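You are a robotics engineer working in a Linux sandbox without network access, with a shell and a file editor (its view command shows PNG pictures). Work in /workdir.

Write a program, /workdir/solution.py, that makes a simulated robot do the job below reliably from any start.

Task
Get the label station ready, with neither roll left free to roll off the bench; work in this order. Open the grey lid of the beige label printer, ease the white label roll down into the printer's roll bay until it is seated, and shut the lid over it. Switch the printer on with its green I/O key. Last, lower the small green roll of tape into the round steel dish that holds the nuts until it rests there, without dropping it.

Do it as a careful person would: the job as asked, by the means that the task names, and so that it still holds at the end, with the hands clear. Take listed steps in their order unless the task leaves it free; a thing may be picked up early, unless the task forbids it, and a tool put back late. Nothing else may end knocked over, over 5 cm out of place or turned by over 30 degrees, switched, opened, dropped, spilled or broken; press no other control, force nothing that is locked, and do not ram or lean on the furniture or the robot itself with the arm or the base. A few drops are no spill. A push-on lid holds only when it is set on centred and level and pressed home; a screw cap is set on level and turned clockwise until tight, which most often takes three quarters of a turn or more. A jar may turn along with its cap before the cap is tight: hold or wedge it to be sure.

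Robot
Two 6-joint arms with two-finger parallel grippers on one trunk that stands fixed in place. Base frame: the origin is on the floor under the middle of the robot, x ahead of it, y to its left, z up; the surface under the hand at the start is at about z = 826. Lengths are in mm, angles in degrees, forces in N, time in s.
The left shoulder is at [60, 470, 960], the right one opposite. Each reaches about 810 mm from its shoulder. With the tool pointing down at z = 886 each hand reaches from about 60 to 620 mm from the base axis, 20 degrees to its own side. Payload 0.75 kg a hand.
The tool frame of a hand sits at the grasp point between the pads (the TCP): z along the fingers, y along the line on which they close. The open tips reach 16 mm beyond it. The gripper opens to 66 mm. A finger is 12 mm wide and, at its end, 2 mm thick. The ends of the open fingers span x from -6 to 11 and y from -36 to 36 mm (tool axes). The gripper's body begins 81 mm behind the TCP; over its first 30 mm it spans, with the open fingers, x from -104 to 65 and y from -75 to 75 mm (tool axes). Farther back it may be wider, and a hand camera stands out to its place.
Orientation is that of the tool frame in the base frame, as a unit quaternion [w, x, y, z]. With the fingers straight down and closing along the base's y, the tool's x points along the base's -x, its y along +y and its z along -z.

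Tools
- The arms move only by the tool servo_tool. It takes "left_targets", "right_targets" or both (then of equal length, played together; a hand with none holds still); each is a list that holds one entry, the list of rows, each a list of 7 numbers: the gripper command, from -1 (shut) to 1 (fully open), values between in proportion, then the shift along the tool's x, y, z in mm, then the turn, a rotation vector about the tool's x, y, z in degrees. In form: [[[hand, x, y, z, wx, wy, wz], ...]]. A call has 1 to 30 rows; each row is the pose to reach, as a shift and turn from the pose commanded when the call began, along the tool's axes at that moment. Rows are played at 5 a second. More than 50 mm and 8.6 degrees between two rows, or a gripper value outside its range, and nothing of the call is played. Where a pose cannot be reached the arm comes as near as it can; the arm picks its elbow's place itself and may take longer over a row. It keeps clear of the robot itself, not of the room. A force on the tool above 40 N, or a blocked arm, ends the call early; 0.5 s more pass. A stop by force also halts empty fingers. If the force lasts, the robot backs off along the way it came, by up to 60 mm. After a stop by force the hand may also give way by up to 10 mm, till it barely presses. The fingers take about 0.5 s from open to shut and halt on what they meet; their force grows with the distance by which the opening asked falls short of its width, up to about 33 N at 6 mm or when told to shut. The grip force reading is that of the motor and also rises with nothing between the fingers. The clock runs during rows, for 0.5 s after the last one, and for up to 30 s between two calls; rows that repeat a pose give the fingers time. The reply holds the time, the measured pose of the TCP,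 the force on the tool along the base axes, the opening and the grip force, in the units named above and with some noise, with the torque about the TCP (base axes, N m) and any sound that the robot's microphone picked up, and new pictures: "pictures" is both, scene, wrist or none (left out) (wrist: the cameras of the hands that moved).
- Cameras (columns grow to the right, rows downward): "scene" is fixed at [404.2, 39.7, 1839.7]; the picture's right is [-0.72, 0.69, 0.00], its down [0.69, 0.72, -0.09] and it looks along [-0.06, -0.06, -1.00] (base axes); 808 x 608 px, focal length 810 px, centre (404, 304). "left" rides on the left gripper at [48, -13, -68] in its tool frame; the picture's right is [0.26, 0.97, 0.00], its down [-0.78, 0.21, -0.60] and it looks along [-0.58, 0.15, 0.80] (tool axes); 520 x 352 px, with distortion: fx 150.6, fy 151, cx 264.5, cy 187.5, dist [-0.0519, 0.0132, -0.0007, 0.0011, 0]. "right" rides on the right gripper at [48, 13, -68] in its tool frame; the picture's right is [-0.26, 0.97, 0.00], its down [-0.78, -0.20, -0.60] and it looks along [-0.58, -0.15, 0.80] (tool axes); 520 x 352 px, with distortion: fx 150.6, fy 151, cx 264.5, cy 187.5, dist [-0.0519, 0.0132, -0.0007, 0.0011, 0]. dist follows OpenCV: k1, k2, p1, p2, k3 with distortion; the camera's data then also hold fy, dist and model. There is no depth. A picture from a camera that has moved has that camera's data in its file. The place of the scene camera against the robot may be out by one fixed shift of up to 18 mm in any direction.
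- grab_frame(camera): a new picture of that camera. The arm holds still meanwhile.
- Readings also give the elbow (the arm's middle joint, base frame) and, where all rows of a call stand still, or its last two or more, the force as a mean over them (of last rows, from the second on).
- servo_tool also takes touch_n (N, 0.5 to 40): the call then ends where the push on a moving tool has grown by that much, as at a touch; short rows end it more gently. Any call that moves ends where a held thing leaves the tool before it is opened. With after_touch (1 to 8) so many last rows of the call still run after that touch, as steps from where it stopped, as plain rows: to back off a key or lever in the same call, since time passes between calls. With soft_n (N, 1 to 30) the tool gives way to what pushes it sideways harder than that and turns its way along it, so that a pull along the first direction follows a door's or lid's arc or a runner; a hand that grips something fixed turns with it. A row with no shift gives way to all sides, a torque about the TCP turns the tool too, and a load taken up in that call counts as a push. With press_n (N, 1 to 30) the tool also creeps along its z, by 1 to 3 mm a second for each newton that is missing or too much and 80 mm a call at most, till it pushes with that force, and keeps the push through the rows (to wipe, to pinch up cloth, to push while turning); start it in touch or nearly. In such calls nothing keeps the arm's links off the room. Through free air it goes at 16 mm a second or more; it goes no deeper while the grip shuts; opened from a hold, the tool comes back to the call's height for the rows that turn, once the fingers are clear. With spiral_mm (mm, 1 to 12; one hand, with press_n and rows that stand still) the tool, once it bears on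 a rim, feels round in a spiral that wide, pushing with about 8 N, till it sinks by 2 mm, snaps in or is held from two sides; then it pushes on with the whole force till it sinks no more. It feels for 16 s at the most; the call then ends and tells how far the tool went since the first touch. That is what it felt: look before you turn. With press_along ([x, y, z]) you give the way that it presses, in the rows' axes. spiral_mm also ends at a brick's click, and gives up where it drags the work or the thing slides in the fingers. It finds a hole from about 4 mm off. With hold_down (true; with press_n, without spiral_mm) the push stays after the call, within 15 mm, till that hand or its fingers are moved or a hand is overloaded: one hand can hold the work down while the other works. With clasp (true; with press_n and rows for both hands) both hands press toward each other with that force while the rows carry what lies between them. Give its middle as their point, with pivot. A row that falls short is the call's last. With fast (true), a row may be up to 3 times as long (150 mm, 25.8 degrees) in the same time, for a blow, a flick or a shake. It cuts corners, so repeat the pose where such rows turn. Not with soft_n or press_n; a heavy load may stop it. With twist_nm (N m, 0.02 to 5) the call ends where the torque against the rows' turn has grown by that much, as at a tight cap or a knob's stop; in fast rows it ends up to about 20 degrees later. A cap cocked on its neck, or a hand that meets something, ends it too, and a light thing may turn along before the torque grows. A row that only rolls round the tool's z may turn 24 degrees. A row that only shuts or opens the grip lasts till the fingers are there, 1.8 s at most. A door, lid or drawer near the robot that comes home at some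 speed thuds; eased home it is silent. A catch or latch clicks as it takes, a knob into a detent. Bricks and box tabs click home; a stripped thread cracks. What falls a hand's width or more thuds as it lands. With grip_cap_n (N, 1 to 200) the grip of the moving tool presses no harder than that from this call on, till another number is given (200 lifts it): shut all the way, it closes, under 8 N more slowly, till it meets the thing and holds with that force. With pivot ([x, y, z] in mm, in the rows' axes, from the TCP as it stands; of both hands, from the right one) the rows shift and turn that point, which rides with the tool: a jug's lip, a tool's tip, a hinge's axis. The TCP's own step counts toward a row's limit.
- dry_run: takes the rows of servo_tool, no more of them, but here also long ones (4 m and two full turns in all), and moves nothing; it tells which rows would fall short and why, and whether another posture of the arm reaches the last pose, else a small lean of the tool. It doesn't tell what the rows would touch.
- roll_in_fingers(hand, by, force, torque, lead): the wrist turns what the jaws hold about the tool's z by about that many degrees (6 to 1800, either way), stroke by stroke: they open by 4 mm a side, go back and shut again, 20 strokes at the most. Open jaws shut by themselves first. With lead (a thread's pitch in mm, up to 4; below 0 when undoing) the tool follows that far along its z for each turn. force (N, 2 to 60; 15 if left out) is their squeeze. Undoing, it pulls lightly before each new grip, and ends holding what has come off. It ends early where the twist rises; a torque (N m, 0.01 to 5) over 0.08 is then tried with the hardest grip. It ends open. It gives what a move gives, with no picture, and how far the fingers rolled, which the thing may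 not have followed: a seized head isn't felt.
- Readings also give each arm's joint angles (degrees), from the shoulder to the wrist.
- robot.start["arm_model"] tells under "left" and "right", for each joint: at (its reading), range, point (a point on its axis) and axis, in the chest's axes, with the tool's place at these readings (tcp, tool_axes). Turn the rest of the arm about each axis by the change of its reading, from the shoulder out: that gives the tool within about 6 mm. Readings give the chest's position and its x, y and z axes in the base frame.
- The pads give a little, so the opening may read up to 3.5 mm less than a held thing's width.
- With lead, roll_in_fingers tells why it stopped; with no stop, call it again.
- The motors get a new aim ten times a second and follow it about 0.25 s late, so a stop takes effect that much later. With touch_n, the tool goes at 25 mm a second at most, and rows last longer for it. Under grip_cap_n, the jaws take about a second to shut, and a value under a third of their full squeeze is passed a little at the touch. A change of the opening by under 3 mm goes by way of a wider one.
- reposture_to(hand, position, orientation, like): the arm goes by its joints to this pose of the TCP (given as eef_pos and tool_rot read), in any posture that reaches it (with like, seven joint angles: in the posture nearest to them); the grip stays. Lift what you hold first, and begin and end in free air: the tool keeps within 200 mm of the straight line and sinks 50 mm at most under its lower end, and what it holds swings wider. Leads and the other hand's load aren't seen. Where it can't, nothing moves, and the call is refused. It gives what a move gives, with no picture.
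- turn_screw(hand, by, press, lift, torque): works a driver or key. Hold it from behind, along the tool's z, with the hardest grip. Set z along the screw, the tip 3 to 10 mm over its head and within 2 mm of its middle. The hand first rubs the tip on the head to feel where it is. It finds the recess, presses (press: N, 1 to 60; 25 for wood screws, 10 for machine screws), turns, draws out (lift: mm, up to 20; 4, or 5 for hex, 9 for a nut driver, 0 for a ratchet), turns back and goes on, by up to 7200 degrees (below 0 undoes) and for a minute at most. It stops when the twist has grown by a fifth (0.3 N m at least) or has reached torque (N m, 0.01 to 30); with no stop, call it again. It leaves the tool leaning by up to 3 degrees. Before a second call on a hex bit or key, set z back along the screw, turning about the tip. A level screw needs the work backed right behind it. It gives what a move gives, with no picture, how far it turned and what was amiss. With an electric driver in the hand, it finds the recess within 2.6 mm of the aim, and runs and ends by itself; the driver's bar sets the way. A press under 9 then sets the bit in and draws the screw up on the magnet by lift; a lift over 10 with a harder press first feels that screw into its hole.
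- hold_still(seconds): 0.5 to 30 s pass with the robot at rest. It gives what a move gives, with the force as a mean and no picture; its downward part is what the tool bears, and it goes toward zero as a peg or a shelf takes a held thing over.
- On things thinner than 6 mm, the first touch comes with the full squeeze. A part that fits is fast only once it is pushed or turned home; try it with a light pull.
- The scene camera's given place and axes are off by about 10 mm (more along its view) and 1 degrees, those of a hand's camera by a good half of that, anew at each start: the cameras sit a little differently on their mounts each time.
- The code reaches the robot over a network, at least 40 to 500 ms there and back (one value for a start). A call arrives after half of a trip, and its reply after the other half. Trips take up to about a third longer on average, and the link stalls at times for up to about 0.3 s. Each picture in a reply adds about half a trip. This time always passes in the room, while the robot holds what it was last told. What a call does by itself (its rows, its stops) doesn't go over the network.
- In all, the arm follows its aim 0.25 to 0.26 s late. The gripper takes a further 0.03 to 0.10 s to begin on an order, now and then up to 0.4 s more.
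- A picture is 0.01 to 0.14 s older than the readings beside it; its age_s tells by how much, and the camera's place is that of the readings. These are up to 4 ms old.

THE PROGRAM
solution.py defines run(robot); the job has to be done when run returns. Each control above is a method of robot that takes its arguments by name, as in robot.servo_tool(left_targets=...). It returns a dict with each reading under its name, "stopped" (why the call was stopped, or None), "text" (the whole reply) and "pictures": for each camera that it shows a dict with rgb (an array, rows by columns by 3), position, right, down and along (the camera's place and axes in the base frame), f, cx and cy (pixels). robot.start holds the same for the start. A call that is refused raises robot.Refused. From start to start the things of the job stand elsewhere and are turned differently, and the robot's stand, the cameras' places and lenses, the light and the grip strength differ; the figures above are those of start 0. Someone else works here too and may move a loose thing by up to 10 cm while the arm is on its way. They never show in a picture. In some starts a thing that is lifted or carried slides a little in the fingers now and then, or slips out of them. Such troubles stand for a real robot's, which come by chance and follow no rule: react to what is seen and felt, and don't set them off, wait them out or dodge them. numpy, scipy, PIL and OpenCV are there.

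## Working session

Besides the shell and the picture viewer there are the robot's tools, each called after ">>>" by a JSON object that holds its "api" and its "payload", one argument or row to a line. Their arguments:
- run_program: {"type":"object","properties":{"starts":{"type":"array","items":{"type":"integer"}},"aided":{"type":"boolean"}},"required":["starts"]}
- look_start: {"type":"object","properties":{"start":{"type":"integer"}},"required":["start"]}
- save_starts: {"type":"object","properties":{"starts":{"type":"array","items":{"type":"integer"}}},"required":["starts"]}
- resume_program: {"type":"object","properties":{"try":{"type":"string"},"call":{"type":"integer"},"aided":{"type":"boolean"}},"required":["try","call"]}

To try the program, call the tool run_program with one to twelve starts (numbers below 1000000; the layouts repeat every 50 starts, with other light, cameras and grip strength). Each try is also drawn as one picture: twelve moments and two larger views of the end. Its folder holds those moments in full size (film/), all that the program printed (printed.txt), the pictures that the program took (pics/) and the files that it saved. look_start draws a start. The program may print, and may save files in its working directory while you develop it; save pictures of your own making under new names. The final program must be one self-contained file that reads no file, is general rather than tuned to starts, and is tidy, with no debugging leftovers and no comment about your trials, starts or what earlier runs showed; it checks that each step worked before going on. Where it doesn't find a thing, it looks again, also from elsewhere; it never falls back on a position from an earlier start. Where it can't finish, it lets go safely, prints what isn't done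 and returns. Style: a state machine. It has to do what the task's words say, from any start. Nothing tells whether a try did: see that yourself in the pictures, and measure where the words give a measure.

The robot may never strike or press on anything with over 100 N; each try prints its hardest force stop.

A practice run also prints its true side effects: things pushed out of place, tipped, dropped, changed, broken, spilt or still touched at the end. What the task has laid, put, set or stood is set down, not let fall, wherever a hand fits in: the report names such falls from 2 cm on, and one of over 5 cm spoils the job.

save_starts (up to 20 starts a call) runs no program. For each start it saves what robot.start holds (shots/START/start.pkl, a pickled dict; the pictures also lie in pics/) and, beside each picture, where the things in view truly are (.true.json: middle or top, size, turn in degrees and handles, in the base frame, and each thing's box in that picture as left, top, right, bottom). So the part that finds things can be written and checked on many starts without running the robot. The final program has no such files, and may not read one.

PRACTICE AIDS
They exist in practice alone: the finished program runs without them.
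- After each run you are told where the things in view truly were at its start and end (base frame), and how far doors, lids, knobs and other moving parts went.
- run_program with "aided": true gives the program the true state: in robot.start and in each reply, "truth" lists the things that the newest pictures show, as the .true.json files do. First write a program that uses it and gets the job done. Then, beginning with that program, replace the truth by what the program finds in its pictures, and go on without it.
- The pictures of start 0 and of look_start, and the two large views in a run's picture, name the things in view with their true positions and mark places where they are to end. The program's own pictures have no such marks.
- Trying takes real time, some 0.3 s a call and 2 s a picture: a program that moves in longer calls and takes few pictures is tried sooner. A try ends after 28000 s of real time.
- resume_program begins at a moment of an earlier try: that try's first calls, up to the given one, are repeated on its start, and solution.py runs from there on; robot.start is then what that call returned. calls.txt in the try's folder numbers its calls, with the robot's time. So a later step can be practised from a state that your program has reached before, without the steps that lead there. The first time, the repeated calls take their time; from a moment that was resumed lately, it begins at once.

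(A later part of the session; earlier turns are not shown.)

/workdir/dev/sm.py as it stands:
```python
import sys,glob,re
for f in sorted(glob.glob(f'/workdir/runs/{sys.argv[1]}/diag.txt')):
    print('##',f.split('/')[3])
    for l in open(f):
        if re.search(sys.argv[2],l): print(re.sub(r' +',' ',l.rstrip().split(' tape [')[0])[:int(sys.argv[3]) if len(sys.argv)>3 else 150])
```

>>> {"api": "run_program", "payload": {
  "starts": [60,54,56,63,62,58,59,65],
  "aided": true
}}

```text
start 60: the program ran to its end; ended at 179 s after 82 calls; force stops 0; side effects: none; picture: runs/021_start60/film.png
truly, at the start (base frame, mm): printer lid middle [507.0, 95.0, 928.0], turned to -0.0 degrees (shut 0.0, open 105.0); label roll middle [350.0, -60.0, 864.0], turned -14.0 degrees; printer power key middle [405.0, 135.0, 901.0], slid to -0.0 (shut 0.0, open 2.0); insulating tape middle [361.0, -260.0, 835.0], turned -103.0 degrees; parts dish top [540.0, -110.0, 840.0], turned -90.0 degrees; print key middle [405.0, 55.0, 901.0], slid to -0.0 (shut 0.0, open 2.0); label printer middle [467.0, 95.0, 864.0], turned -90.0 degrees; nut middle [510.0, -122.0, 844.0], turned 25.0 degrees; nut middle [532.0, -80.0, 844.0], turned -21.0 degrees; nut middle [538.0, -113.0, 844.0], turned 2.0 degrees; steel parts dish middle [540.0, -110.0, 847.0], turned -90.0 degrees; nut middle [544.0, -141.0, 844.0], turned -90.0 degrees; nut middle [566.0, -126.0, 844.0], turned -67.0 degrees; nut middle [570.0, -99.0, 844.0], turned -44.0 degrees
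truly, at the end (base frame, mm): printer lid middle [614.0, 95.0, 979.0], turned to 92.9 degrees (shut 0.0, open 105.0); label roll middle [348.0, -60.0, 864.0], turned -13.0 degrees; printer's roll bay top [508.0, 95.0, 838.0], turned -90.0 degrees; printer power key middle [405.0, 135.0, 901.0], slid to -0.0 (shut 0.0, open 2.0); insulating tape middle [361.0, -260.0, 835.0], turned -103.0 degrees; parts dish top [540.0, -110.0, 840.0], turned -90.0 degrees; scale power key middle [372.0, -560.0, 869.0], slid to -0.0 (shut 0.0, open 2.0); tare key middle [372.0, -600.0, 869.0], slid to -0.0 (shut 0.0, open 2.0); parts scale middle [475.0, -485.0, 863.0], turned -90.0 degrees
truly, parts that move: printer lid turns from 0 (shut) to 105 (open) degrees: -0 at the start, -0 to 93.5 on the way, 92.9 at the end; printer power key slides from 0 (shut) to 2 (open) mm: -0 at the start, -0 to -0 on the way, -0 at the end; print key slides from 0 (shut) to 2 (open) mm: -0 at the start, -0 to -0 on the way, -0 at the end; scale power key slides from 0 (shut) to 2 (open) mm: -0 at the start, -0 to -0 on the way, -0 at the end; tare key slides from 0 (shut) to 2 (open) mm: -0 at the start, -0 to -0 on the way, -0 at the end; scanner trigger slides from 0 (shut) to 4 (open) mm: -0 at the start, -0 to -0 on the way, -0 at the end; left bench drawer slides from 0 (shut) to 360 (open) mm: 0 at the start, 0 to 0 on the way, 0 at the end
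A thing is not where it was; looking again.
seat_roll: the hand cannot get there
seat_roll: the hand cannot get there
seat_roll: the hand cannot get there
seat_roll: the hand cannot get there
seat_roll: the hand cannot get there
seat_roll: the hand cannot get there
seat_roll: the hand cannot get there
seat_roll: the hand cannot get there
seat_roll: the hand cannot get there
seat_roll: the hand cannot get there
Not done: seat the label roll; shut the lid; switch the printer on; lay the tape in the dish.
find_station open_lid shove_roll fetch_roll seat_roll recover seat_roll recover seat_roll recover seat_roll recover seat_roll recover seat_roll recover seat_roll recover seat_roll recover seat_roll recover seat_roll recover give_up cpu 26

start 54: the program ran to its end; ended at 346 s after 184 calls; force stops 0; side effects: none; picture: runs/021_start54/film.png
truly, at the start (base frame, mm): printer lid middle [407.0, 145.0, 928.0], turned to -0.0 degrees (shut 0.0, open 105.0); label roll middle [259.0, -82.0, 864.0], turned -16.0 degrees; printer power key middle [305.0, 185.0, 901.0], slid to -0.0 (shut 0.0, open 2.0); insulating tape middle [241.0, -190.0, 835.0], turned -90.0 degrees; parts dish top [440.0, -60.0, 840.0], turned -90.0 degrees; print key middle [305.0, 105.0, 901.0], slid to -0.0 (shut 0.0, open 2.0); label printer middle [367.0, 145.0, 864.0], turned -90.0 degrees; nut middle [410.0, -72.0, 844.0], turned 25.0 degrees; nut middle [438.0, -63.0, 844.0], turned 2.0 degrees; nut middle [444.0, -91.0, 844.0], turned -90.0 degrees; label printer plug middle [535.0, 313.0, 906.0], turned 0.0 degrees; nut middle [432.0, -30.0, 844.0], turned -21.0 degrees; steel parts dish middle [440.0, -60.0, 847.0], turned -90.0 degrees; nut middle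 [466.0, -76.0, 844.0], turned -67.0 degrees; nut middle [470.0, -49.0, 844.0], turned -44.0 degrees; label printer cord middle [509.0, 237.0, 836.0]
truly, at the end (base frame, mm): printer lid middle [407.0, 145.0, 928.0], turned to -0.0 degrees (shut 0.0, open 105.0); printer power key middle [305.0, 185.0, 901.0], slid to -0.0 (shut 0.0, open 2.0); insulating tape middle [444.0, -59.0, 857.0], turned -72.0 degrees; parts dish top [441.0, -60.0, 840.0], turned -91.0 degrees; scale power key middle [272.0, -510.0, 869.0], slid to -0.0 (shut 0.0, open 2.0); tare key middle [272.0, -550.0, 869.0], slid to -0.0 (shut 0.0, open 2.0); parts scale middle [375.0, -435.0, 863.0], turned -90.0 degrees; label printer plug middle [535.0, 313.0, 906.0], turned 0.0 degrees
truly, parts that move: printer lid turns from 0 (shut) to 105 (open) degrees: -0 at the start, -0 to 94.1 on the way, -0 at the end; printer power key slides from 0 (shut) to 2 (open) mm: -0 at the start, -0 to 1.5 on the way, -0 at the end; print key slides from 0 (shut) to 2 (open) mm: -0 at the start, -0 to -0 on the way, -0 at the end; scale power key slides from 0 (shut) to 2 (open) mm: -0 at the start, -0 to -0 on the way, -0 at the end; tare key slides from 0 (shut) to 2 (open) mm: -0 at the start, -0 to -0 on the way, -0 at the end; scanner trigger slides from 0 (shut) to 4 (open) mm: -0 at the start, -0 to -0 on the way, -0 at the end; left bench drawer slides from 0 (shut) to 360 (open) mm: 0 at the start, 0 to 0 on the way, 0 at the end
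A thing is not where it was; looking again.
The label station is ready.
find_station open_lid shove_roll fetch_roll lay_roll fetch_roll seat_roll check_bay shut_lid switch_on fetch_tape set_tape cpu 46

start 56: the program ran to its end; ended at 282 s after 141 calls; force stops 0; side effects: none; picture: runs/021_start56/film.png
truly, at the start (base frame, mm): printer lid middle [457.0, 145.0, 928.0], turned to -0.0 degrees (shut 0.0, open 105.0); label roll middle [326.0, -22.0, 864.0], turned -21.0 degrees; printer power key middle [355.0, 185.0, 901.0], slid to -0.0 (shut 0.0, open 2.0); insulating tape middle [447.0, -213.0, 835.0], turned 42.0 degrees; parts dish top [490.0, -60.0, 840.0], turned -90.0 degrees; print key middle [355.0, 105.0, 901.0], slid to -0.0 (shut 0.0, open 2.0); scale power key middle [322.0, -510.0, 869.0], slid to -0.0 (shut 0.0, open 2.0); tare key middle [322.0, -550.0, 869.0], slid to -0.0 (shut 0.0, open 2.0); parts scale middle [425.0, -435.0, 863.0], turned -90.0 degrees; label printer middle [417.0, 145.0, 864.0], turned -90.0 degrees; label printer plug middle [585.0, 313.0, 906.0], turned 0.0 degrees; label printer cord middle [559.0, 237.0, 836.0]; nut middle [482.0, -30.0, 844.0], turned -21.0 degrees; nut middle [460.0, -72.0, 844.0], turned 25.0 degrees
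truly, at the end (base frame, mm): printer lid middle [457.0, 145.0, 928.0], turned to -0.0 degrees (shut 0.0, open 105.0); printer power key middle [355.0, 185.0, 901.0], slid to -0.0 (shut 0.0, open 2.0); insulating tape middle [493.0, -60.0, 857.0], turned 53.0 degrees; parts dish top [490.0, -60.0, 840.0], turned -90.0 degrees; scale power key middle [322.0, -510.0, 869.0], slid to -0.0 (shut 0.0, open 2.0); tare key middle [322.0, -550.0, 869.0], slid to -0.0 (shut 0.0, open 2.0); parts scale middle [425.0, -435.0, 863.0], turned -90.0 degrees
truly, parts that move: printer lid turns from 0 (shut) to 105 (open) degrees: -0 at the start, -0 to 93.4 on the way, -0 at the end; printer power key slides from 0 (shut) to 2 (open) mm: -0 at the start, -0 to 1.5 on the way, -0 at the end; print key slides from 0 (shut) to 2 (open) mm: -0 at the start, -0 to -0 on the way, -0 at the end; scale power key slides from 0 (shut) to 2 (open) mm: -0 at the start, -0 to -0 on the way, -0 at the end; tare key slides from 0 (shut) to 2 (open) mm: -0 at the start, -0 to -0 on the way, -0 at the end; scanner trigger slides from 0 (shut) to 4 (open) mm: -0 at the start, -0 to -0 on the way, -0 at the end; left bench drawer slides from 0 (shut) to 360 (open) mm: 0 at the start, 0 to 0 on the way, 0 at the end; come key slides from 0 (shut) to 2 (open) mm: -0 at the start, -0 to -0 on the way, -0 at the end
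A thing is not where it was; looking again.
The label station is ready.
find_station open_lid fetch_roll fetch_roll seat_roll check_bay shut_lid switch_on fetch_tape set_tape cpu 39

start 63: the program ran to its end; ended at 318 s after 168 calls; force stops 0; side effects: none; picture: runs/021_start63/film.png
truly, at the start (base frame, mm): printer lid middle [407.0, 145.0, 928.0], turned to -0.0 degrees (shut 0.0, open 105.0); label roll middle [276.0, -38.0, 864.0], turned -36.0 degrees; printer power key middle [305.0, 185.0, 901.0], slid to -0.0 (shut 0.0, open 2.0); insulating tape middle [320.0, -205.0, 835.0], turned 70.0 degrees; parts dish top [440.0, -60.0, 840.0], turned -90.0 degrees; print key middle [305.0, 105.0, 901.0], slid to -0.0 (shut 0.0, open 2.0); label printer middle [367.0, 145.0, 864.0], turned -90.0 degrees; nut middle [410.0, -72.0, 844.0], turned 25.0 degrees; nut middle [438.0, -63.0, 844.0], turned 2.0 degrees; nut middle [444.0, -91.0, 844.0], turned -90.0 degrees; nut middle [432.0, -30.0, 844.0], turned -21.0 degrees; steel parts dish middle [440.0, -60.0, 847.0], turned -90.0 degrees; label printer plug middle [535.0, 313.0, 906.0], turned 0.0 degrees; nut middle [466.0, -76.0, 844.0], turned -67.0 degrees; nut middle [470.0, -49.0, 844.0], turned -44.0 degrees; label printer cord middle [509.0, 237.0, 836.0]
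truly, at the end (base frame, mm): printer lid middle [407.0, 145.0, 928.0], turned to -0.0 degrees (shut 0.0, open 105.0); printer power key middle [305.0, 185.0, 901.0], slid to -0.0 (shut 0.0, open 2.0); insulating tape middle [441.0, -60.0, 857.0], turned 71.0 degrees; parts dish top [440.0, -60.0, 840.0], turned -90.0 degrees; scale power key middle [272.0, -510.0, 869.0], slid to -0.0 (shut 0.0, open 2.0); tare key middle [272.0, -550.0, 869.0], slid to -0.0 (shut 0.0, open 2.0); parts scale middle [375.0, -435.0, 863.0], turned -90.0 degrees; label printer plug middle [535.0, 313.0, 906.0], turned 0.0 degrees
truly, parts that move: printer lid turns from 0 (shut) to 105 (open) degrees: -0 at the start, -0 to 93.6 on the way, -0 at the end; printer power key slides from 0 (shut) to 2 (open) mm: -0 at the start, -0 to 1.5 on the way, -0 at the end; print key slides from 0 (shut) to 2 (open) mm: -0 at the start, -0 to -0 on the way, -0 at the end; scale power key slides from 0 (shut) to 2 (open) mm: -0 at the start, -0 to -0 on the way, -0 at the end; tare key slides from 0 (shut) to 2 (open) mm: -0 at the start, -0 to -0 on the way, -0 at the end; come key slides from 0 (shut) to 2 (open) mm: -0 at the start, -0 to -0 on the way, -0 at the end; scanner trigger slides from 0 (shut) to 4 (open) mm: -0 at the start, -0 to -0 on the way, -0 at the end; left bench drawer slides from 0 (shut) to 360 (open) mm: 0 at the start, 0 to 0 on the way, 0 at the end
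The label station is ready.
find_station open_lid fetch_roll fetch_roll seat_roll check_bay shut_lid switch_on fetch_tape set_tape cpu 48

start 62: the program ran to its end; ended at 301 s after 166 calls; force stops 0; side effects: none; picture: runs/021_start62/film.png
truly, at the start (base frame, mm): printer lid middle [507.0, 145.0, 928.0], turned to -0.0 degrees (shut 0.0, open 105.0); label roll middle [343.0, -84.0, 864.0], turned 120.0 degrees; printer power key middle [405.0, 185.0, 901.0], slid to -0.0 (shut 0.0, open 2.0); insulating tape middle [532.0, -192.0, 835.0], turned 66.0 degrees; parts dish top [540.0, -60.0, 840.0], turned -90.0 degrees; print key middle [405.0, 105.0, 901.0], slid to -0.0 (shut 0.0, open 2.0); label printer middle [467.0, 145.0, 864.0], turned -90.0 degrees; nut middle [510.0, -72.0, 844.0], turned 25.0 degrees; nut middle [538.0, -63.0, 844.0], turned 2.0 degrees; nut middle [532.0, -30.0, 844.0], turned -21.0 degrees; nut middle [544.0, -91.0, 844.0], turned -90.0 degrees; steel parts dish middle [540.0, -60.0, 847.0], turned -90.0 degrees; nut middle [566.0, -76.0, 844.0], turned -67.0 degrees; nut middle [570.0, -49.0, 844.0], turned -44.0 degrees
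truly, at the end (base frame, mm): printer lid middle [507.0, 145.0, 928.0], turned to -0.0 degrees (shut 0.0, open 105.0); printer's roll bay top [508.0, 145.0, 838.0], turned -90.0 degrees; printer power key middle [405.0, 185.0, 901.0], slid to -0.0 (shut 0.0, open 2.0); insulating tape middle [544.0, -59.0, 857.0], turned 35.0 degrees; parts dish top [540.0, -60.0, 840.0], turned -90.0 degrees; scale power key middle [372.0, -510.0, 869.0], slid to -0.0 (shut 0.0, open 2.0); tare key middle [372.0, -550.0, 869.0], slid to -0.0 (shut 0.0, open 2.0); parts scale middle [475.0, -435.0, 863.0], turned -90.0 degrees
truly, parts that move: printer lid turns from 0 (shut) to 105 (open) degrees: -0 at the start, -0 to 92.6 on the way, -0 at the end; printer power key slides from 0 (shut) to 2 (open) mm: -0 at the start, -0 to 1.5 on the way, -0 at the end; print key slides from 0 (shut) to 2 (open) mm: -0 at the start, -0 to -0 on the way, -0 at the end; scale power key slides from 0 (shut) to 2 (open) mm: -0 at the start, -0 to -0 on the way, -0 at the end; tare key slides from 0 (shut) to 2 (open) mm: -0 at the start, -0 to -0 on the way, -0 at the end; scanner trigger slides from 0 (shut) to 4 (open) mm: -0 at the start, -0 to -0 on the way, -0 at the end; left bench drawer slides from 0 (shut) to 360 (open) mm: 0 at the start, 0 to 0 on the way, 0 at the end
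A thing is not where it was; looking again.
The label roll is not seated.
The label station is ready.
find_station open_lid fetch_roll fetch_roll check_bay fetch_roll seat_roll check_bay shut_lid switch_on fetch_tape set_tape cpu 36

start 58: the program ran to its end; ended at 231 s after 129 calls; force stops 0; side effects: none; picture: runs/021_start58/film.png
truly, at the start (base frame, mm): printer lid middle [457.0, 145.0, 928.0], turned to -0.0 degrees (shut 0.0, open 105.0); label roll middle [285.0, -104.0, 864.0], turned 87.0 degrees; printer power key middle [355.0, 185.0, 901.0], slid to -0.0 (shut 0.0, open 2.0); insulating tape middle [531.0, -227.0, 835.0], turned -105.0 degrees; parts dish top [490.0, -60.0, 840.0], turned -90.0 degrees; print key middle [355.0, 105.0, 901.0], slid to -0.0 (shut 0.0, open 2.0); label printer middle [417.0, 145.0, 864.0], turned -90.0 degrees; nut middle [460.0, -72.0, 844.0], turned 25.0 degrees; nut middle [488.0, -63.0, 844.0], turned 2.0 degrees; nut middle [494.0, -91.0, 844.0], turned -90.0 degrees; nut middle [482.0, -30.0, 844.0], turned -21.0 degrees; steel parts dish middle [490.0, -60.0, 847.0], turned -90.0 degrees; nut middle [516.0, -76.0, 844.0], turned -67.0 degrees; nut middle [520.0, -49.0, 844.0], turned -44.0 degrees
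truly, at the end (base frame, mm): printer lid middle [457.0, 145.0, 928.0], turned to -0.0 degrees (shut 0.0, open 105.0); printer power key middle [355.0, 185.0, 901.0], slid to -0.0 (shut 0.0, open 2.0); insulating tape middle [491.0, -57.0, 857.0], turned -111.0 degrees; parts dish top [490.0, -60.0, 840.0], turned -90.0 degrees; scale power key middle [322.0, -510.0, 869.0], slid to -0.0 (shut 0.0, open 2.0); tare key middle [322.0, -550.0, 869.0], slid to -0.0 (shut 0.0, open 2.0); parts scale middle [425.0, -435.0, 863.0], turned -90.0 degrees
truly, parts that move: printer lid turns from 0 (shut) to 105 (open) degrees: -0 at the start, -0 to 93.3 on the way, -0 at the end; printer power key slides from 0 (shut) to 2 (open) mm: -0 at the start, -0 to 1.5 on the way, -0 at the end; print key slides from 0 (shut) to 2 (open) mm: -0 at the start, -0 to -0 on the way, -0 at the end; scale power key slides from 0 (shut) to 2 (open) mm: -0 at the start, -0 to -0 on the way, -0 at the end; tare key slides from 0 (shut) to 2 (open) mm: -0 at the start, -0 to -0 on the way, -0 at the end; scanner trigger slides from 0 (shut) to 4 (open) mm: -0 at the start, -0 to -0 on the way, -0 at the end; left bench drawer slides from 0 (shut) to 360 (open) mm: 0 at the start, 0 to 0 on the way, 0 at the end
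The label station is ready.
find_station open_lid fetch_roll check_bay shut_lid switch_on fetch_tape set_tape cpu 34

start 59: the program ran to its end; ended at 343 s after 185 calls; force stops 0; side effects: none; picture: runs/021_start59/film.png
truly, at the start (base frame, mm): printer lid middle [457.0, 45.0, 928.0], turned to -0.0 degrees (shut 0.0, open 105.0); label roll middle [354.0, -152.0, 864.0], turned 15.0 degrees; printer power key middle [355.0, 85.0, 901.0], slid to -0.0 (shut 0.0, open 2.0); insulating tape middle [328.0, -307.0, 835.0], turned -130.0 degrees; parts dish top [490.0, -160.0, 840.0], turned -90.0 degrees; print key middle [355.0, 5.0, 901.0], slid to -0.0 (shut 0.0, open 2.0); nut middle [460.0, -172.0, 844.0], turned 25.0 degrees; nut middle [488.0, -163.0, 844.0], turned 2.0 degrees; nut middle [482.0, -130.0, 844.0], turned -21.0 degrees; nut middle [494.0, -191.0, 844.0], turned -90.0 degrees; steel parts dish middle [490.0, -160.0, 847.0], turned -90.0 degrees; nut middle [516.0, -176.0, 844.0], turned -67.0 degrees; nut middle [520.0, -149.0, 844.0], turned -44.0 degrees; label printer middle [417.0, 45.0, 864.0], turned -90.0 degrees; barcode scanner middle [638.0, -90.0, 922.0], turned -90.0 degrees
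truly, at the end (base frame, mm): printer lid middle [457.0, 45.0, 928.0], turned to -0.0 degrees (shut 0.0, open 105.0); printer's roll bay top [458.0, 45.0, 838.0], turned -90.0 degrees; printer power key middle [355.0, 85.0, 901.0], slid to -0.0 (shut 0.0, open 2.0); insulating tape middle [492.0, -161.0, 857.0], turned -130.0 degrees; parts dish top [490.0, -160.0, 840.0], turned -90.0 degrees; scale power key middle [322.0, -610.0, 869.0], slid to -0.0 (shut 0.0, open 2.0); tare key middle [322.0, -650.0, 869.0], slid to -0.0 (shut 0.0, open 2.0); parts scale middle [425.0, -535.0, 863.0], turned -90.0 degrees
truly, parts that move: printer lid turns from 0 (shut) to 105 (open) degrees: -0 at the start, -0 to 93.9 on the way, -0 at the end; printer power key slides from 0 (shut) to 2 (open) mm: -0 at the start, -0 to 1.5 on the way, -0 at the end; print key slides from 0 (shut) to 2 (open) mm: -0 at the start, -0 to -0 on the way, -0 at the end; scale power key slides from 0 (shut) to 2 (open) mm: -0 at the start, -0 to -0 on the way, -0 at the end; tare key slides from 0 (shut) to 2 (open) mm: -0 at the start, -0 to -0 on the way, -0 at the end; scanner trigger slides from 0 (shut) to 4 (open) mm: -0 at the start, -0 to -0 on the way, -0 at the end; left bench drawer slides from 0 (shut) to 360 (open) mm: 0 at the start, 0 to 0 on the way, 0 at the end; right bench drawer slides from 0 (shut) to 360 (open) mm: 0 at the start, 0 to 0 on the way, 0 at the end
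set_tape: the load has slipped out of the fingers
The label station is ready.
find_station open_lid fetch_roll lay_roll fetch_roll seat_roll check_bay shut_lid switch_on fetch_tape set_tape recover fetch_tape set_tape cpu 44

start 65: the program ran to its end; ended at 304 s after 161 calls; force stops 0; side effects: none; picture: runs/021_start65/film.png
truly, at the start (base frame, mm): printer lid middle [457.0, 45.0, 928.0], turned to -0.0 degrees (shut 0.0, open 105.0); label roll middle [353.0, -132.0, 864.0], turned -167.0 degrees; printer power key middle [355.0, 85.0, 901.0], slid to -0.0 (shut 0.0, open 2.0); insulating tape middle [499.0, -320.0, 835.0], turned 9.0 degrees; parts dish top [490.0, -160.0, 840.0], turned -90.0 degrees; print key middle [355.0, 5.0, 901.0], slid to -0.0 (shut 0.0, open 2.0); nut middle [460.0, -172.0, 844.0], turned 25.0 degrees; nut middle [488.0, -163.0, 844.0], turned 2.0 degrees; nut middle [482.0, -130.0, 844.0], turned -21.0 degrees; nut middle [494.0, -191.0, 844.0], turned -90.0 degrees; steel parts dish middle [490.0, -160.0, 847.0], turned -90.0 degrees; nut middle [516.0, -176.0, 844.0], turned -67.0 degrees; nut middle [520.0, -149.0, 844.0], turned -44.0 degrees; label printer middle [417.0, 45.0, 864.0], turned -90.0 degrees; barcode scanner middle [638.0, -90.0, 922.0], turned -90.0 degrees
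truly, at the end (base frame, mm): printer lid middle [457.0, 45.0, 928.0], turned to -0.0 degrees (shut 0.0, open 105.0); printer's roll bay top [458.0, 45.0, 838.0], turned -90.0 degrees; printer power key middle [355.0, 85.0, 901.0], slid to -0.0 (shut 0.0, open 2.0); insulating tape middle [492.0, -160.0, 857.0], turned 6.0 degrees; parts dish top [490.0, -160.0, 840.0], turned -90.0 degrees; scale power key middle [322.0, -610.0, 869.0], slid to -0.0 (shut 0.0, open 2.0); tare key middle [322.0, -650.0, 869.0], slid to -0.0 (shut 0.0, open 2.0); parts scale middle [425.0, -535.0, 863.0], turned -90.0 degrees
truly, parts that move: printer lid turns from 0 (shut) to 105 (open) degrees: -0 at the start, -0 to 94.7 on the way, -0 at the end; printer power key slides from 0 (shut) to 2 (open) mm: -0 at the start, -0 to 1.5 on the way, -0 at the end; print key slides from 0 (shut) to 2 (open) mm: -0 at the start, -0 to -0 on the way, -0 at the end; scale power key slides from 0 (shut) to 2 (open) mm: -0 at the start, -0 to -0 on the way, -0 at the end; tare key slides from 0 (shut) to 2 (open) mm: -0 at the start, -0 to -0 on the way, -0 at the end; scanner trigger slides from 0 (shut) to 4 (open) mm: -0 at the start, -0 to -0 on the way, -0 at the end; left bench drawer slides from 0 (shut) to 360 (open) mm: 0 at the start, 0 to 0 on the way, 0 at the end
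The dish is not where it was.
The label station is ready.
find_station open_lid fetch_roll lay_roll fetch_roll seat_roll check_bay shut_lid switch_on fetch_tape set_tape set_tape cpu 41
```

```bash
cd /workdir; ls; wc -l src/*.py
```

```text
dev
diag.txt
pics
runs
shots
solution.py
src
start0
   11 src/00_head.py
   72 src/10_geom.py
  215 src/20_view.py
  240 src/30_models.py
  332 src/40_arm.py
  146 src/45_find.py
   31 src/50_world.py
  146 src/60_paths.py
  133 src/65_plans.py
  121 src/70_eyes.py
  338 src/80_job.py
    4 src/90_run.py
 1789 total
```

```bash
cd /workdir; python3 dev/sm.py '021_*' '>>|held|pinch|shove|in bay|not |stopped' 170
```

```text
## 021_start54
>> inject shove axial
== shove_roll [53] t113 lid 93.2 roll [ -46. -227. -39.] yaw -16.0 tilt 0
 shove left [ 0.6 -0.2 -0.8] (np.float64(344.0809344276887), 50) [ 87.2 30.2 66.8 -34.5 73.5 78.5]
A thing is not where it was; looking again.
 pinch right az 76 dip 20 [ 39.6 0.6 136.8 -60.2 -40.4 -51.3]
 held 64/73 change [ 0.5 0.3 0. 0.2 -0. -0. ] err [2.4 0.9 1.1] yaw 0.2 tilt 20.5/146 gap 28.4
 held 70/73 change [ 0.1 0. 0.2 -0. 0.2 0. ] err [3. 0.9 0.5] yaw -0.2 tilt 30.1/140 gap 28.4
 pinch left az -48 dip 20 [ 82.6 10.2 123.2 -117.5 37.4 46.7]
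 held 70/71 change [ 0.7 0.3 -0.5 -0.9 0.5 0. ] err [ 0.3 2. -1. ] yaw -0.3 tilt 19.9/147 gap 28.4
 held 64/72 change [-0. -0.8 0.3 1. 0.4 -0. ] err [-0.3 2.5 -1.8] yaw 0.2 tilt 13.7/150 gap 28.2
 in bay 173/200 [ 94.9 -2.3 -28.1] [ 0.3 57.2 -3.1] lid 93.4 roll [ 94. -1. -27.] yaw 90.0 tilt 154
 held 46/48 change [-1.1 -0.8 0.1 -0. 0.4 -0. ] err [3.3 1.3 0.6] gap 13.5
 held 44/48 change [-0.2 -0. 0.1 0.2 -0.3 -0. ] err [1.9 2.2 1.1] gap 13.1
## 021_start56
 pinch left az -20 dip 20 [ 90.4 19.6 108.1 -84.9 62.8 33.1]
A thing is not where it was; looking again.
 pinch left az -45 dip 20 [ 80.6 11.9 120.6 -116. 37.2 45.1]
 held 70/71 change [ 1.1 0.1 -0.2 -0.5 1.3 0. ] err [0. 3.7 0.2] yaw -0.2 tilt 20.7/127 gap 28.3
>> inject drop roll
>> dropped lid 92.4 roll [ -65. -186. -6.] yaw -43.0 tilt 125
 held 62/71 change [ 1.9 -3.4 3.1 4.8 3.2 -0.1] err [-0.6 5. 0.9] yaw 0.9 tilt 17.8/129 gap 27.5
 in bay 108/149 [ 95. -2. -25.5] [-0.1 57.3 -1.4] lid 92.6 roll [ 93. -2. -27.] yaw -90.0 tilt 131
 held 43/45 change [ 2.3 -0.6 0.2 -0. 0.2 0.1] err [ 2.4 2.1 -2. ] gap 14.0
 held 42/45 change [-0.1 -0. 0. 0.2 -0.3 -0.1] err [ 0.9 2.1 -0.1] gap 14.0
## 021_start58
 pinch left az -93 dip 20 [ 50.3 16.6 113.1 -74.2 -41.3 -38. ]
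 held 70/72 change [ 1.3 -0.5 -0.3 0.4 1.5 -0. ] err [ 0.5 2.4 -0.5] yaw -0.0 tilt 21.3/22 gap 28.0
>> inject lodge 22
>> lodged lid 91.8 roll [ 97. -2. -27.] yaw 87.0 tilt 4
 in bay 183/193 [ 97.2 -1.6 -27. ] [ 3.2 57.2 0. ] lid 91.8 roll [ 97. -2. -27.] yaw 87.0 tilt 4
 held 44/46 change [ 2.4 -2.1 -1.2 1.1 -0.1 -0.6] err [2.3 3.1 0.3] gap 14.5
 held 45/46 change [-0.3 -0.1 0. -0.4 -1.4 0.3] err [0.8 2.8 1.1] gap 14.4
## 021_start59
 pinch right az 16 dip 20 [ 84.8 -2.8 141. -91.3 61.5 44.9]
 held 72/74 change [0.8 0.1 0.4 0.4 0.9 0. ] err [ 0.7 -0.3 -1.8] yaw -0.2 tilt 20.4/20 gap 28.7
 held 72/74 change [ 0.1 0.1 -0.1 -0.3 0. -0. ] err [ 2.1 -0.1 -1.1] yaw 0.0 tilt 20.4/20 gap 28.7
 pinch left az -31 dip 20 [ 85.1 34. 83.1 -86. 49.7 19.1]
 held 66/69 change [ 0.6 -0.1 -0.4 -0.1 1.3 0. ] err [ 1.9 -0.8 -0.9] yaw 0.1 tilt 20.6/22 gap 28.6
 held 64/69 change [-0. -0.3 0.2 0.2 0.2 -0. ] err [ 1.4 0.2 -0.6] yaw -0.0 tilt 13.5/14 gap 28.5
 in bay 124/143 [ 96.9 0.1 -27. ] [ 0.1 57.3 -0.4] lid 93.5 roll [ 96. 0. -27.] yaw -90.0 tilt 4
 held 48/49 change [-0.1 -1.5 0.8 -0.3 0.9 -0. ] err [ 1. -0.8 -1.8] gap 13.8
>> inject drop tape
>> dropped lid -0.0 roll [ 96. 0. -27.] yaw -90.0 tilt 4
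 held 48/49 change [-0.2 -1.9 0.5 -0.2 0.8 0. ] err [ 1. -1. -2.2] gap 13.6
 held 47/49 change [-0. -0. -0. 0.3 0.1 -0. ] err [ 2.4 -1.9 -2.8] gap 13.6
## 021_start60
>> inject shove side
== shove_roll [46] t114 lid 92.9 roll [ -55. -155. -39.] yaw -14.0 tilt 0
 shove right [ 0.2 0.6 -0.8] (np.float64(434.45693111977386), 50) [ 43.8 -4.1 115.9 26.8 40.3 -47. ]
A thing is not where it was; looking again.
 pinch left az -16 dip 20 [ 89.8 31.4 87.7 -79.1 67.1 24.1]
 held 69/72 change [-0.3 -0.3 -1.6 0.5 -0.3 -0. ] err [-15.9 -12.3 0.9] yaw -2.4 tilt 20.4/20 gap 28.7
seat_roll: the hand cannot get there
seat_roll: the hand cannot get there
seat_roll: the hand cannot get there
seat_roll: the hand cannot get there
seat_roll: the hand cannot get there
seat_roll: the hand cannot get there
seat_roll: the hand cannot get there
seat_roll: the hand cannot get there
seat_roll: the hand cannot get there
seat_roll: the hand cannot get there
## 021_start62
 pinch left az -60 dip 20 [ 67.9 12.3 120. 19.1 -23.2 -104.9]
A thing is not where it was; looking again.
 pinch left az -63 dip 20 [ 67.7 11.1 121.7 12.2 -23.3 -99.5]
 held 70/72 change [-0.4 -0.4 3. -0.1 -1. -0. ] err [-19.6 -9.5 2.7] yaw -3.3 tilt 20.7/22 gap 27.9
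>> inject lodge 42
>> lodged lid 92.1 roll [97. 1. 6.] yaw 90.0 tilt 44
 in bay 194/233 [98.9 1.5 5.7] [ 0.7 41.1 40. ] lid 92.1 roll [97. 1. 6.] yaw 90.0 tilt 44
The label roll is not seated.
 pinch left az -91 dip 0 [ 23.2 23.8 68.3 -135.9 -73.1 14. ]
 held 67/67 change [ 0.7 -2. -0.3 3. 0.7 0.1] err [-10.3 -15. -1.1] yaw -3.3 tilt 46.7/47 gap 28.2
 held 55/68 change [-0.1 -0.1 0.3 -0.1 0.1 0. ] err [-10.4 -16.5 -1.6] yaw -3.3 tilt 12.8/15 gap 28.2
 in bay 132/147 [ 99.3 -0.8 -27.2] [ 0.2 57.3 -0.8] lid 92.4 roll [ 99. -1. -27.] yaw 91.0 tilt 4
 held 48/49 change [12.4 1.3 -8.6 -2.4 4.5 1.1] err [-9.6 -8.9 8.3] gap 11.6
 held 49/49 change [ 0.2 0.1 -0.2 1.7 0.4 2.9] err [-11.4 -10. 7.3] gap 11.6
## 021_start63
 pinch left az -36 dip 20 [ 93.2 12.3 120. -96.2 52.9 38.5]
 held 71/72 change [ 1.1 -0.3 -0.1 -0.2 1.2 0. ] err [-2.1 -1.2 -1. ] yaw 0.9 tilt 20.9/21 gap 28.3
>> inject stand roll
>> stood lid 91.8 roll [ -39. -173. -37.] yaw 109.0 tilt 90
 pinch left az 0 dip 0 [ 76.9 23.3 73.5 -0. 83.2 146.9]
 held 70/71 change [ 0.1 -0.7 0.3 0.4 -0.2 0. ] err [-1.5 -1.7 -0.9] yaw -9.6 tilt 89.8/90 gap 28.2
 held 65/71 change [ 0.5 -0.4 0.2 0.2 1.1 0. ] err [-1.5 -0.9 -1.1] yaw 1.0 tilt 13.3/58 gap 28.2
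 in bay 167/206 [ 93.3 -1.1 -26.7] [-0. 57.3 -0.2] lid 92.0 roll [ 93. -1. -27.] yaw -90.0 tilt 56
 held 44/45 change [ 0.1 -2.2 0.4 -0.2 0.9 0. ] err [-3.7 -1.6 -0.8] gap 13.7
 held 44/46 change [-0.2 -0. 0.1 -0. -0.2 0. ] err [-2.9 -0.8 -1. ] gap 13.7
## 021_start65
 pinch right az 13 dip 20 [ 88. 3.2 133.3 -86.4 65.3 43. ]
 held 69/74 change [ 0.9 0.2 0.2 0.3 1. -0. ] err [-3.5 6.3 -1.7] yaw 1.3 tilt 20.5/20 gap 28.6
 held 73/74 change [ 0. 0.1 -0.1 -0.2 0. -0. ] err [-4.2 6.2 -1.7] yaw 1.0 tilt 20.4/20 gap 28.1
 pinch left az -16 dip 20 [ 89.4 34.7 81.8 -78.4 66.8 21.1]
 held 70/72 change [ 1.7 -0.1 -0.4 -0.3 2.3 -0. ] err [-2.9 6.7 -0.6] yaw 0.2 tilt 19.9/21 gap 28.4
 held 63/73 change [-0.2 -0.5 0.7 0.3 0.2 -0. ] err [-4. 6.6 -0.1] yaw 0.5 tilt 13.1/14 gap 28.3
 in bay 159/200 [ 99. 0.1 -26.5] [ 0.3 57.3 0.3] lid 93.6 roll [ 99. 0. -27.] yaw 89.0 tilt 4
 held 40/48 change [ 0.1 -0.5 1.2 0.5 1. -0. ] err [ 0.5 5.4 -2.6] gap 13.7
>> inject dish off
 held 42/46 change [ 0.3 -0.3 0.2 -1.1 -0.5 0.1] err [-1. 4.8 -2.4] gap 13.7
The dish is not where it was.
 held 43/48 change [-0.1 0.3 -0.3 1. 0.4 -0.1] err [-1.9 5.3 -1.4] gap 13.7
```

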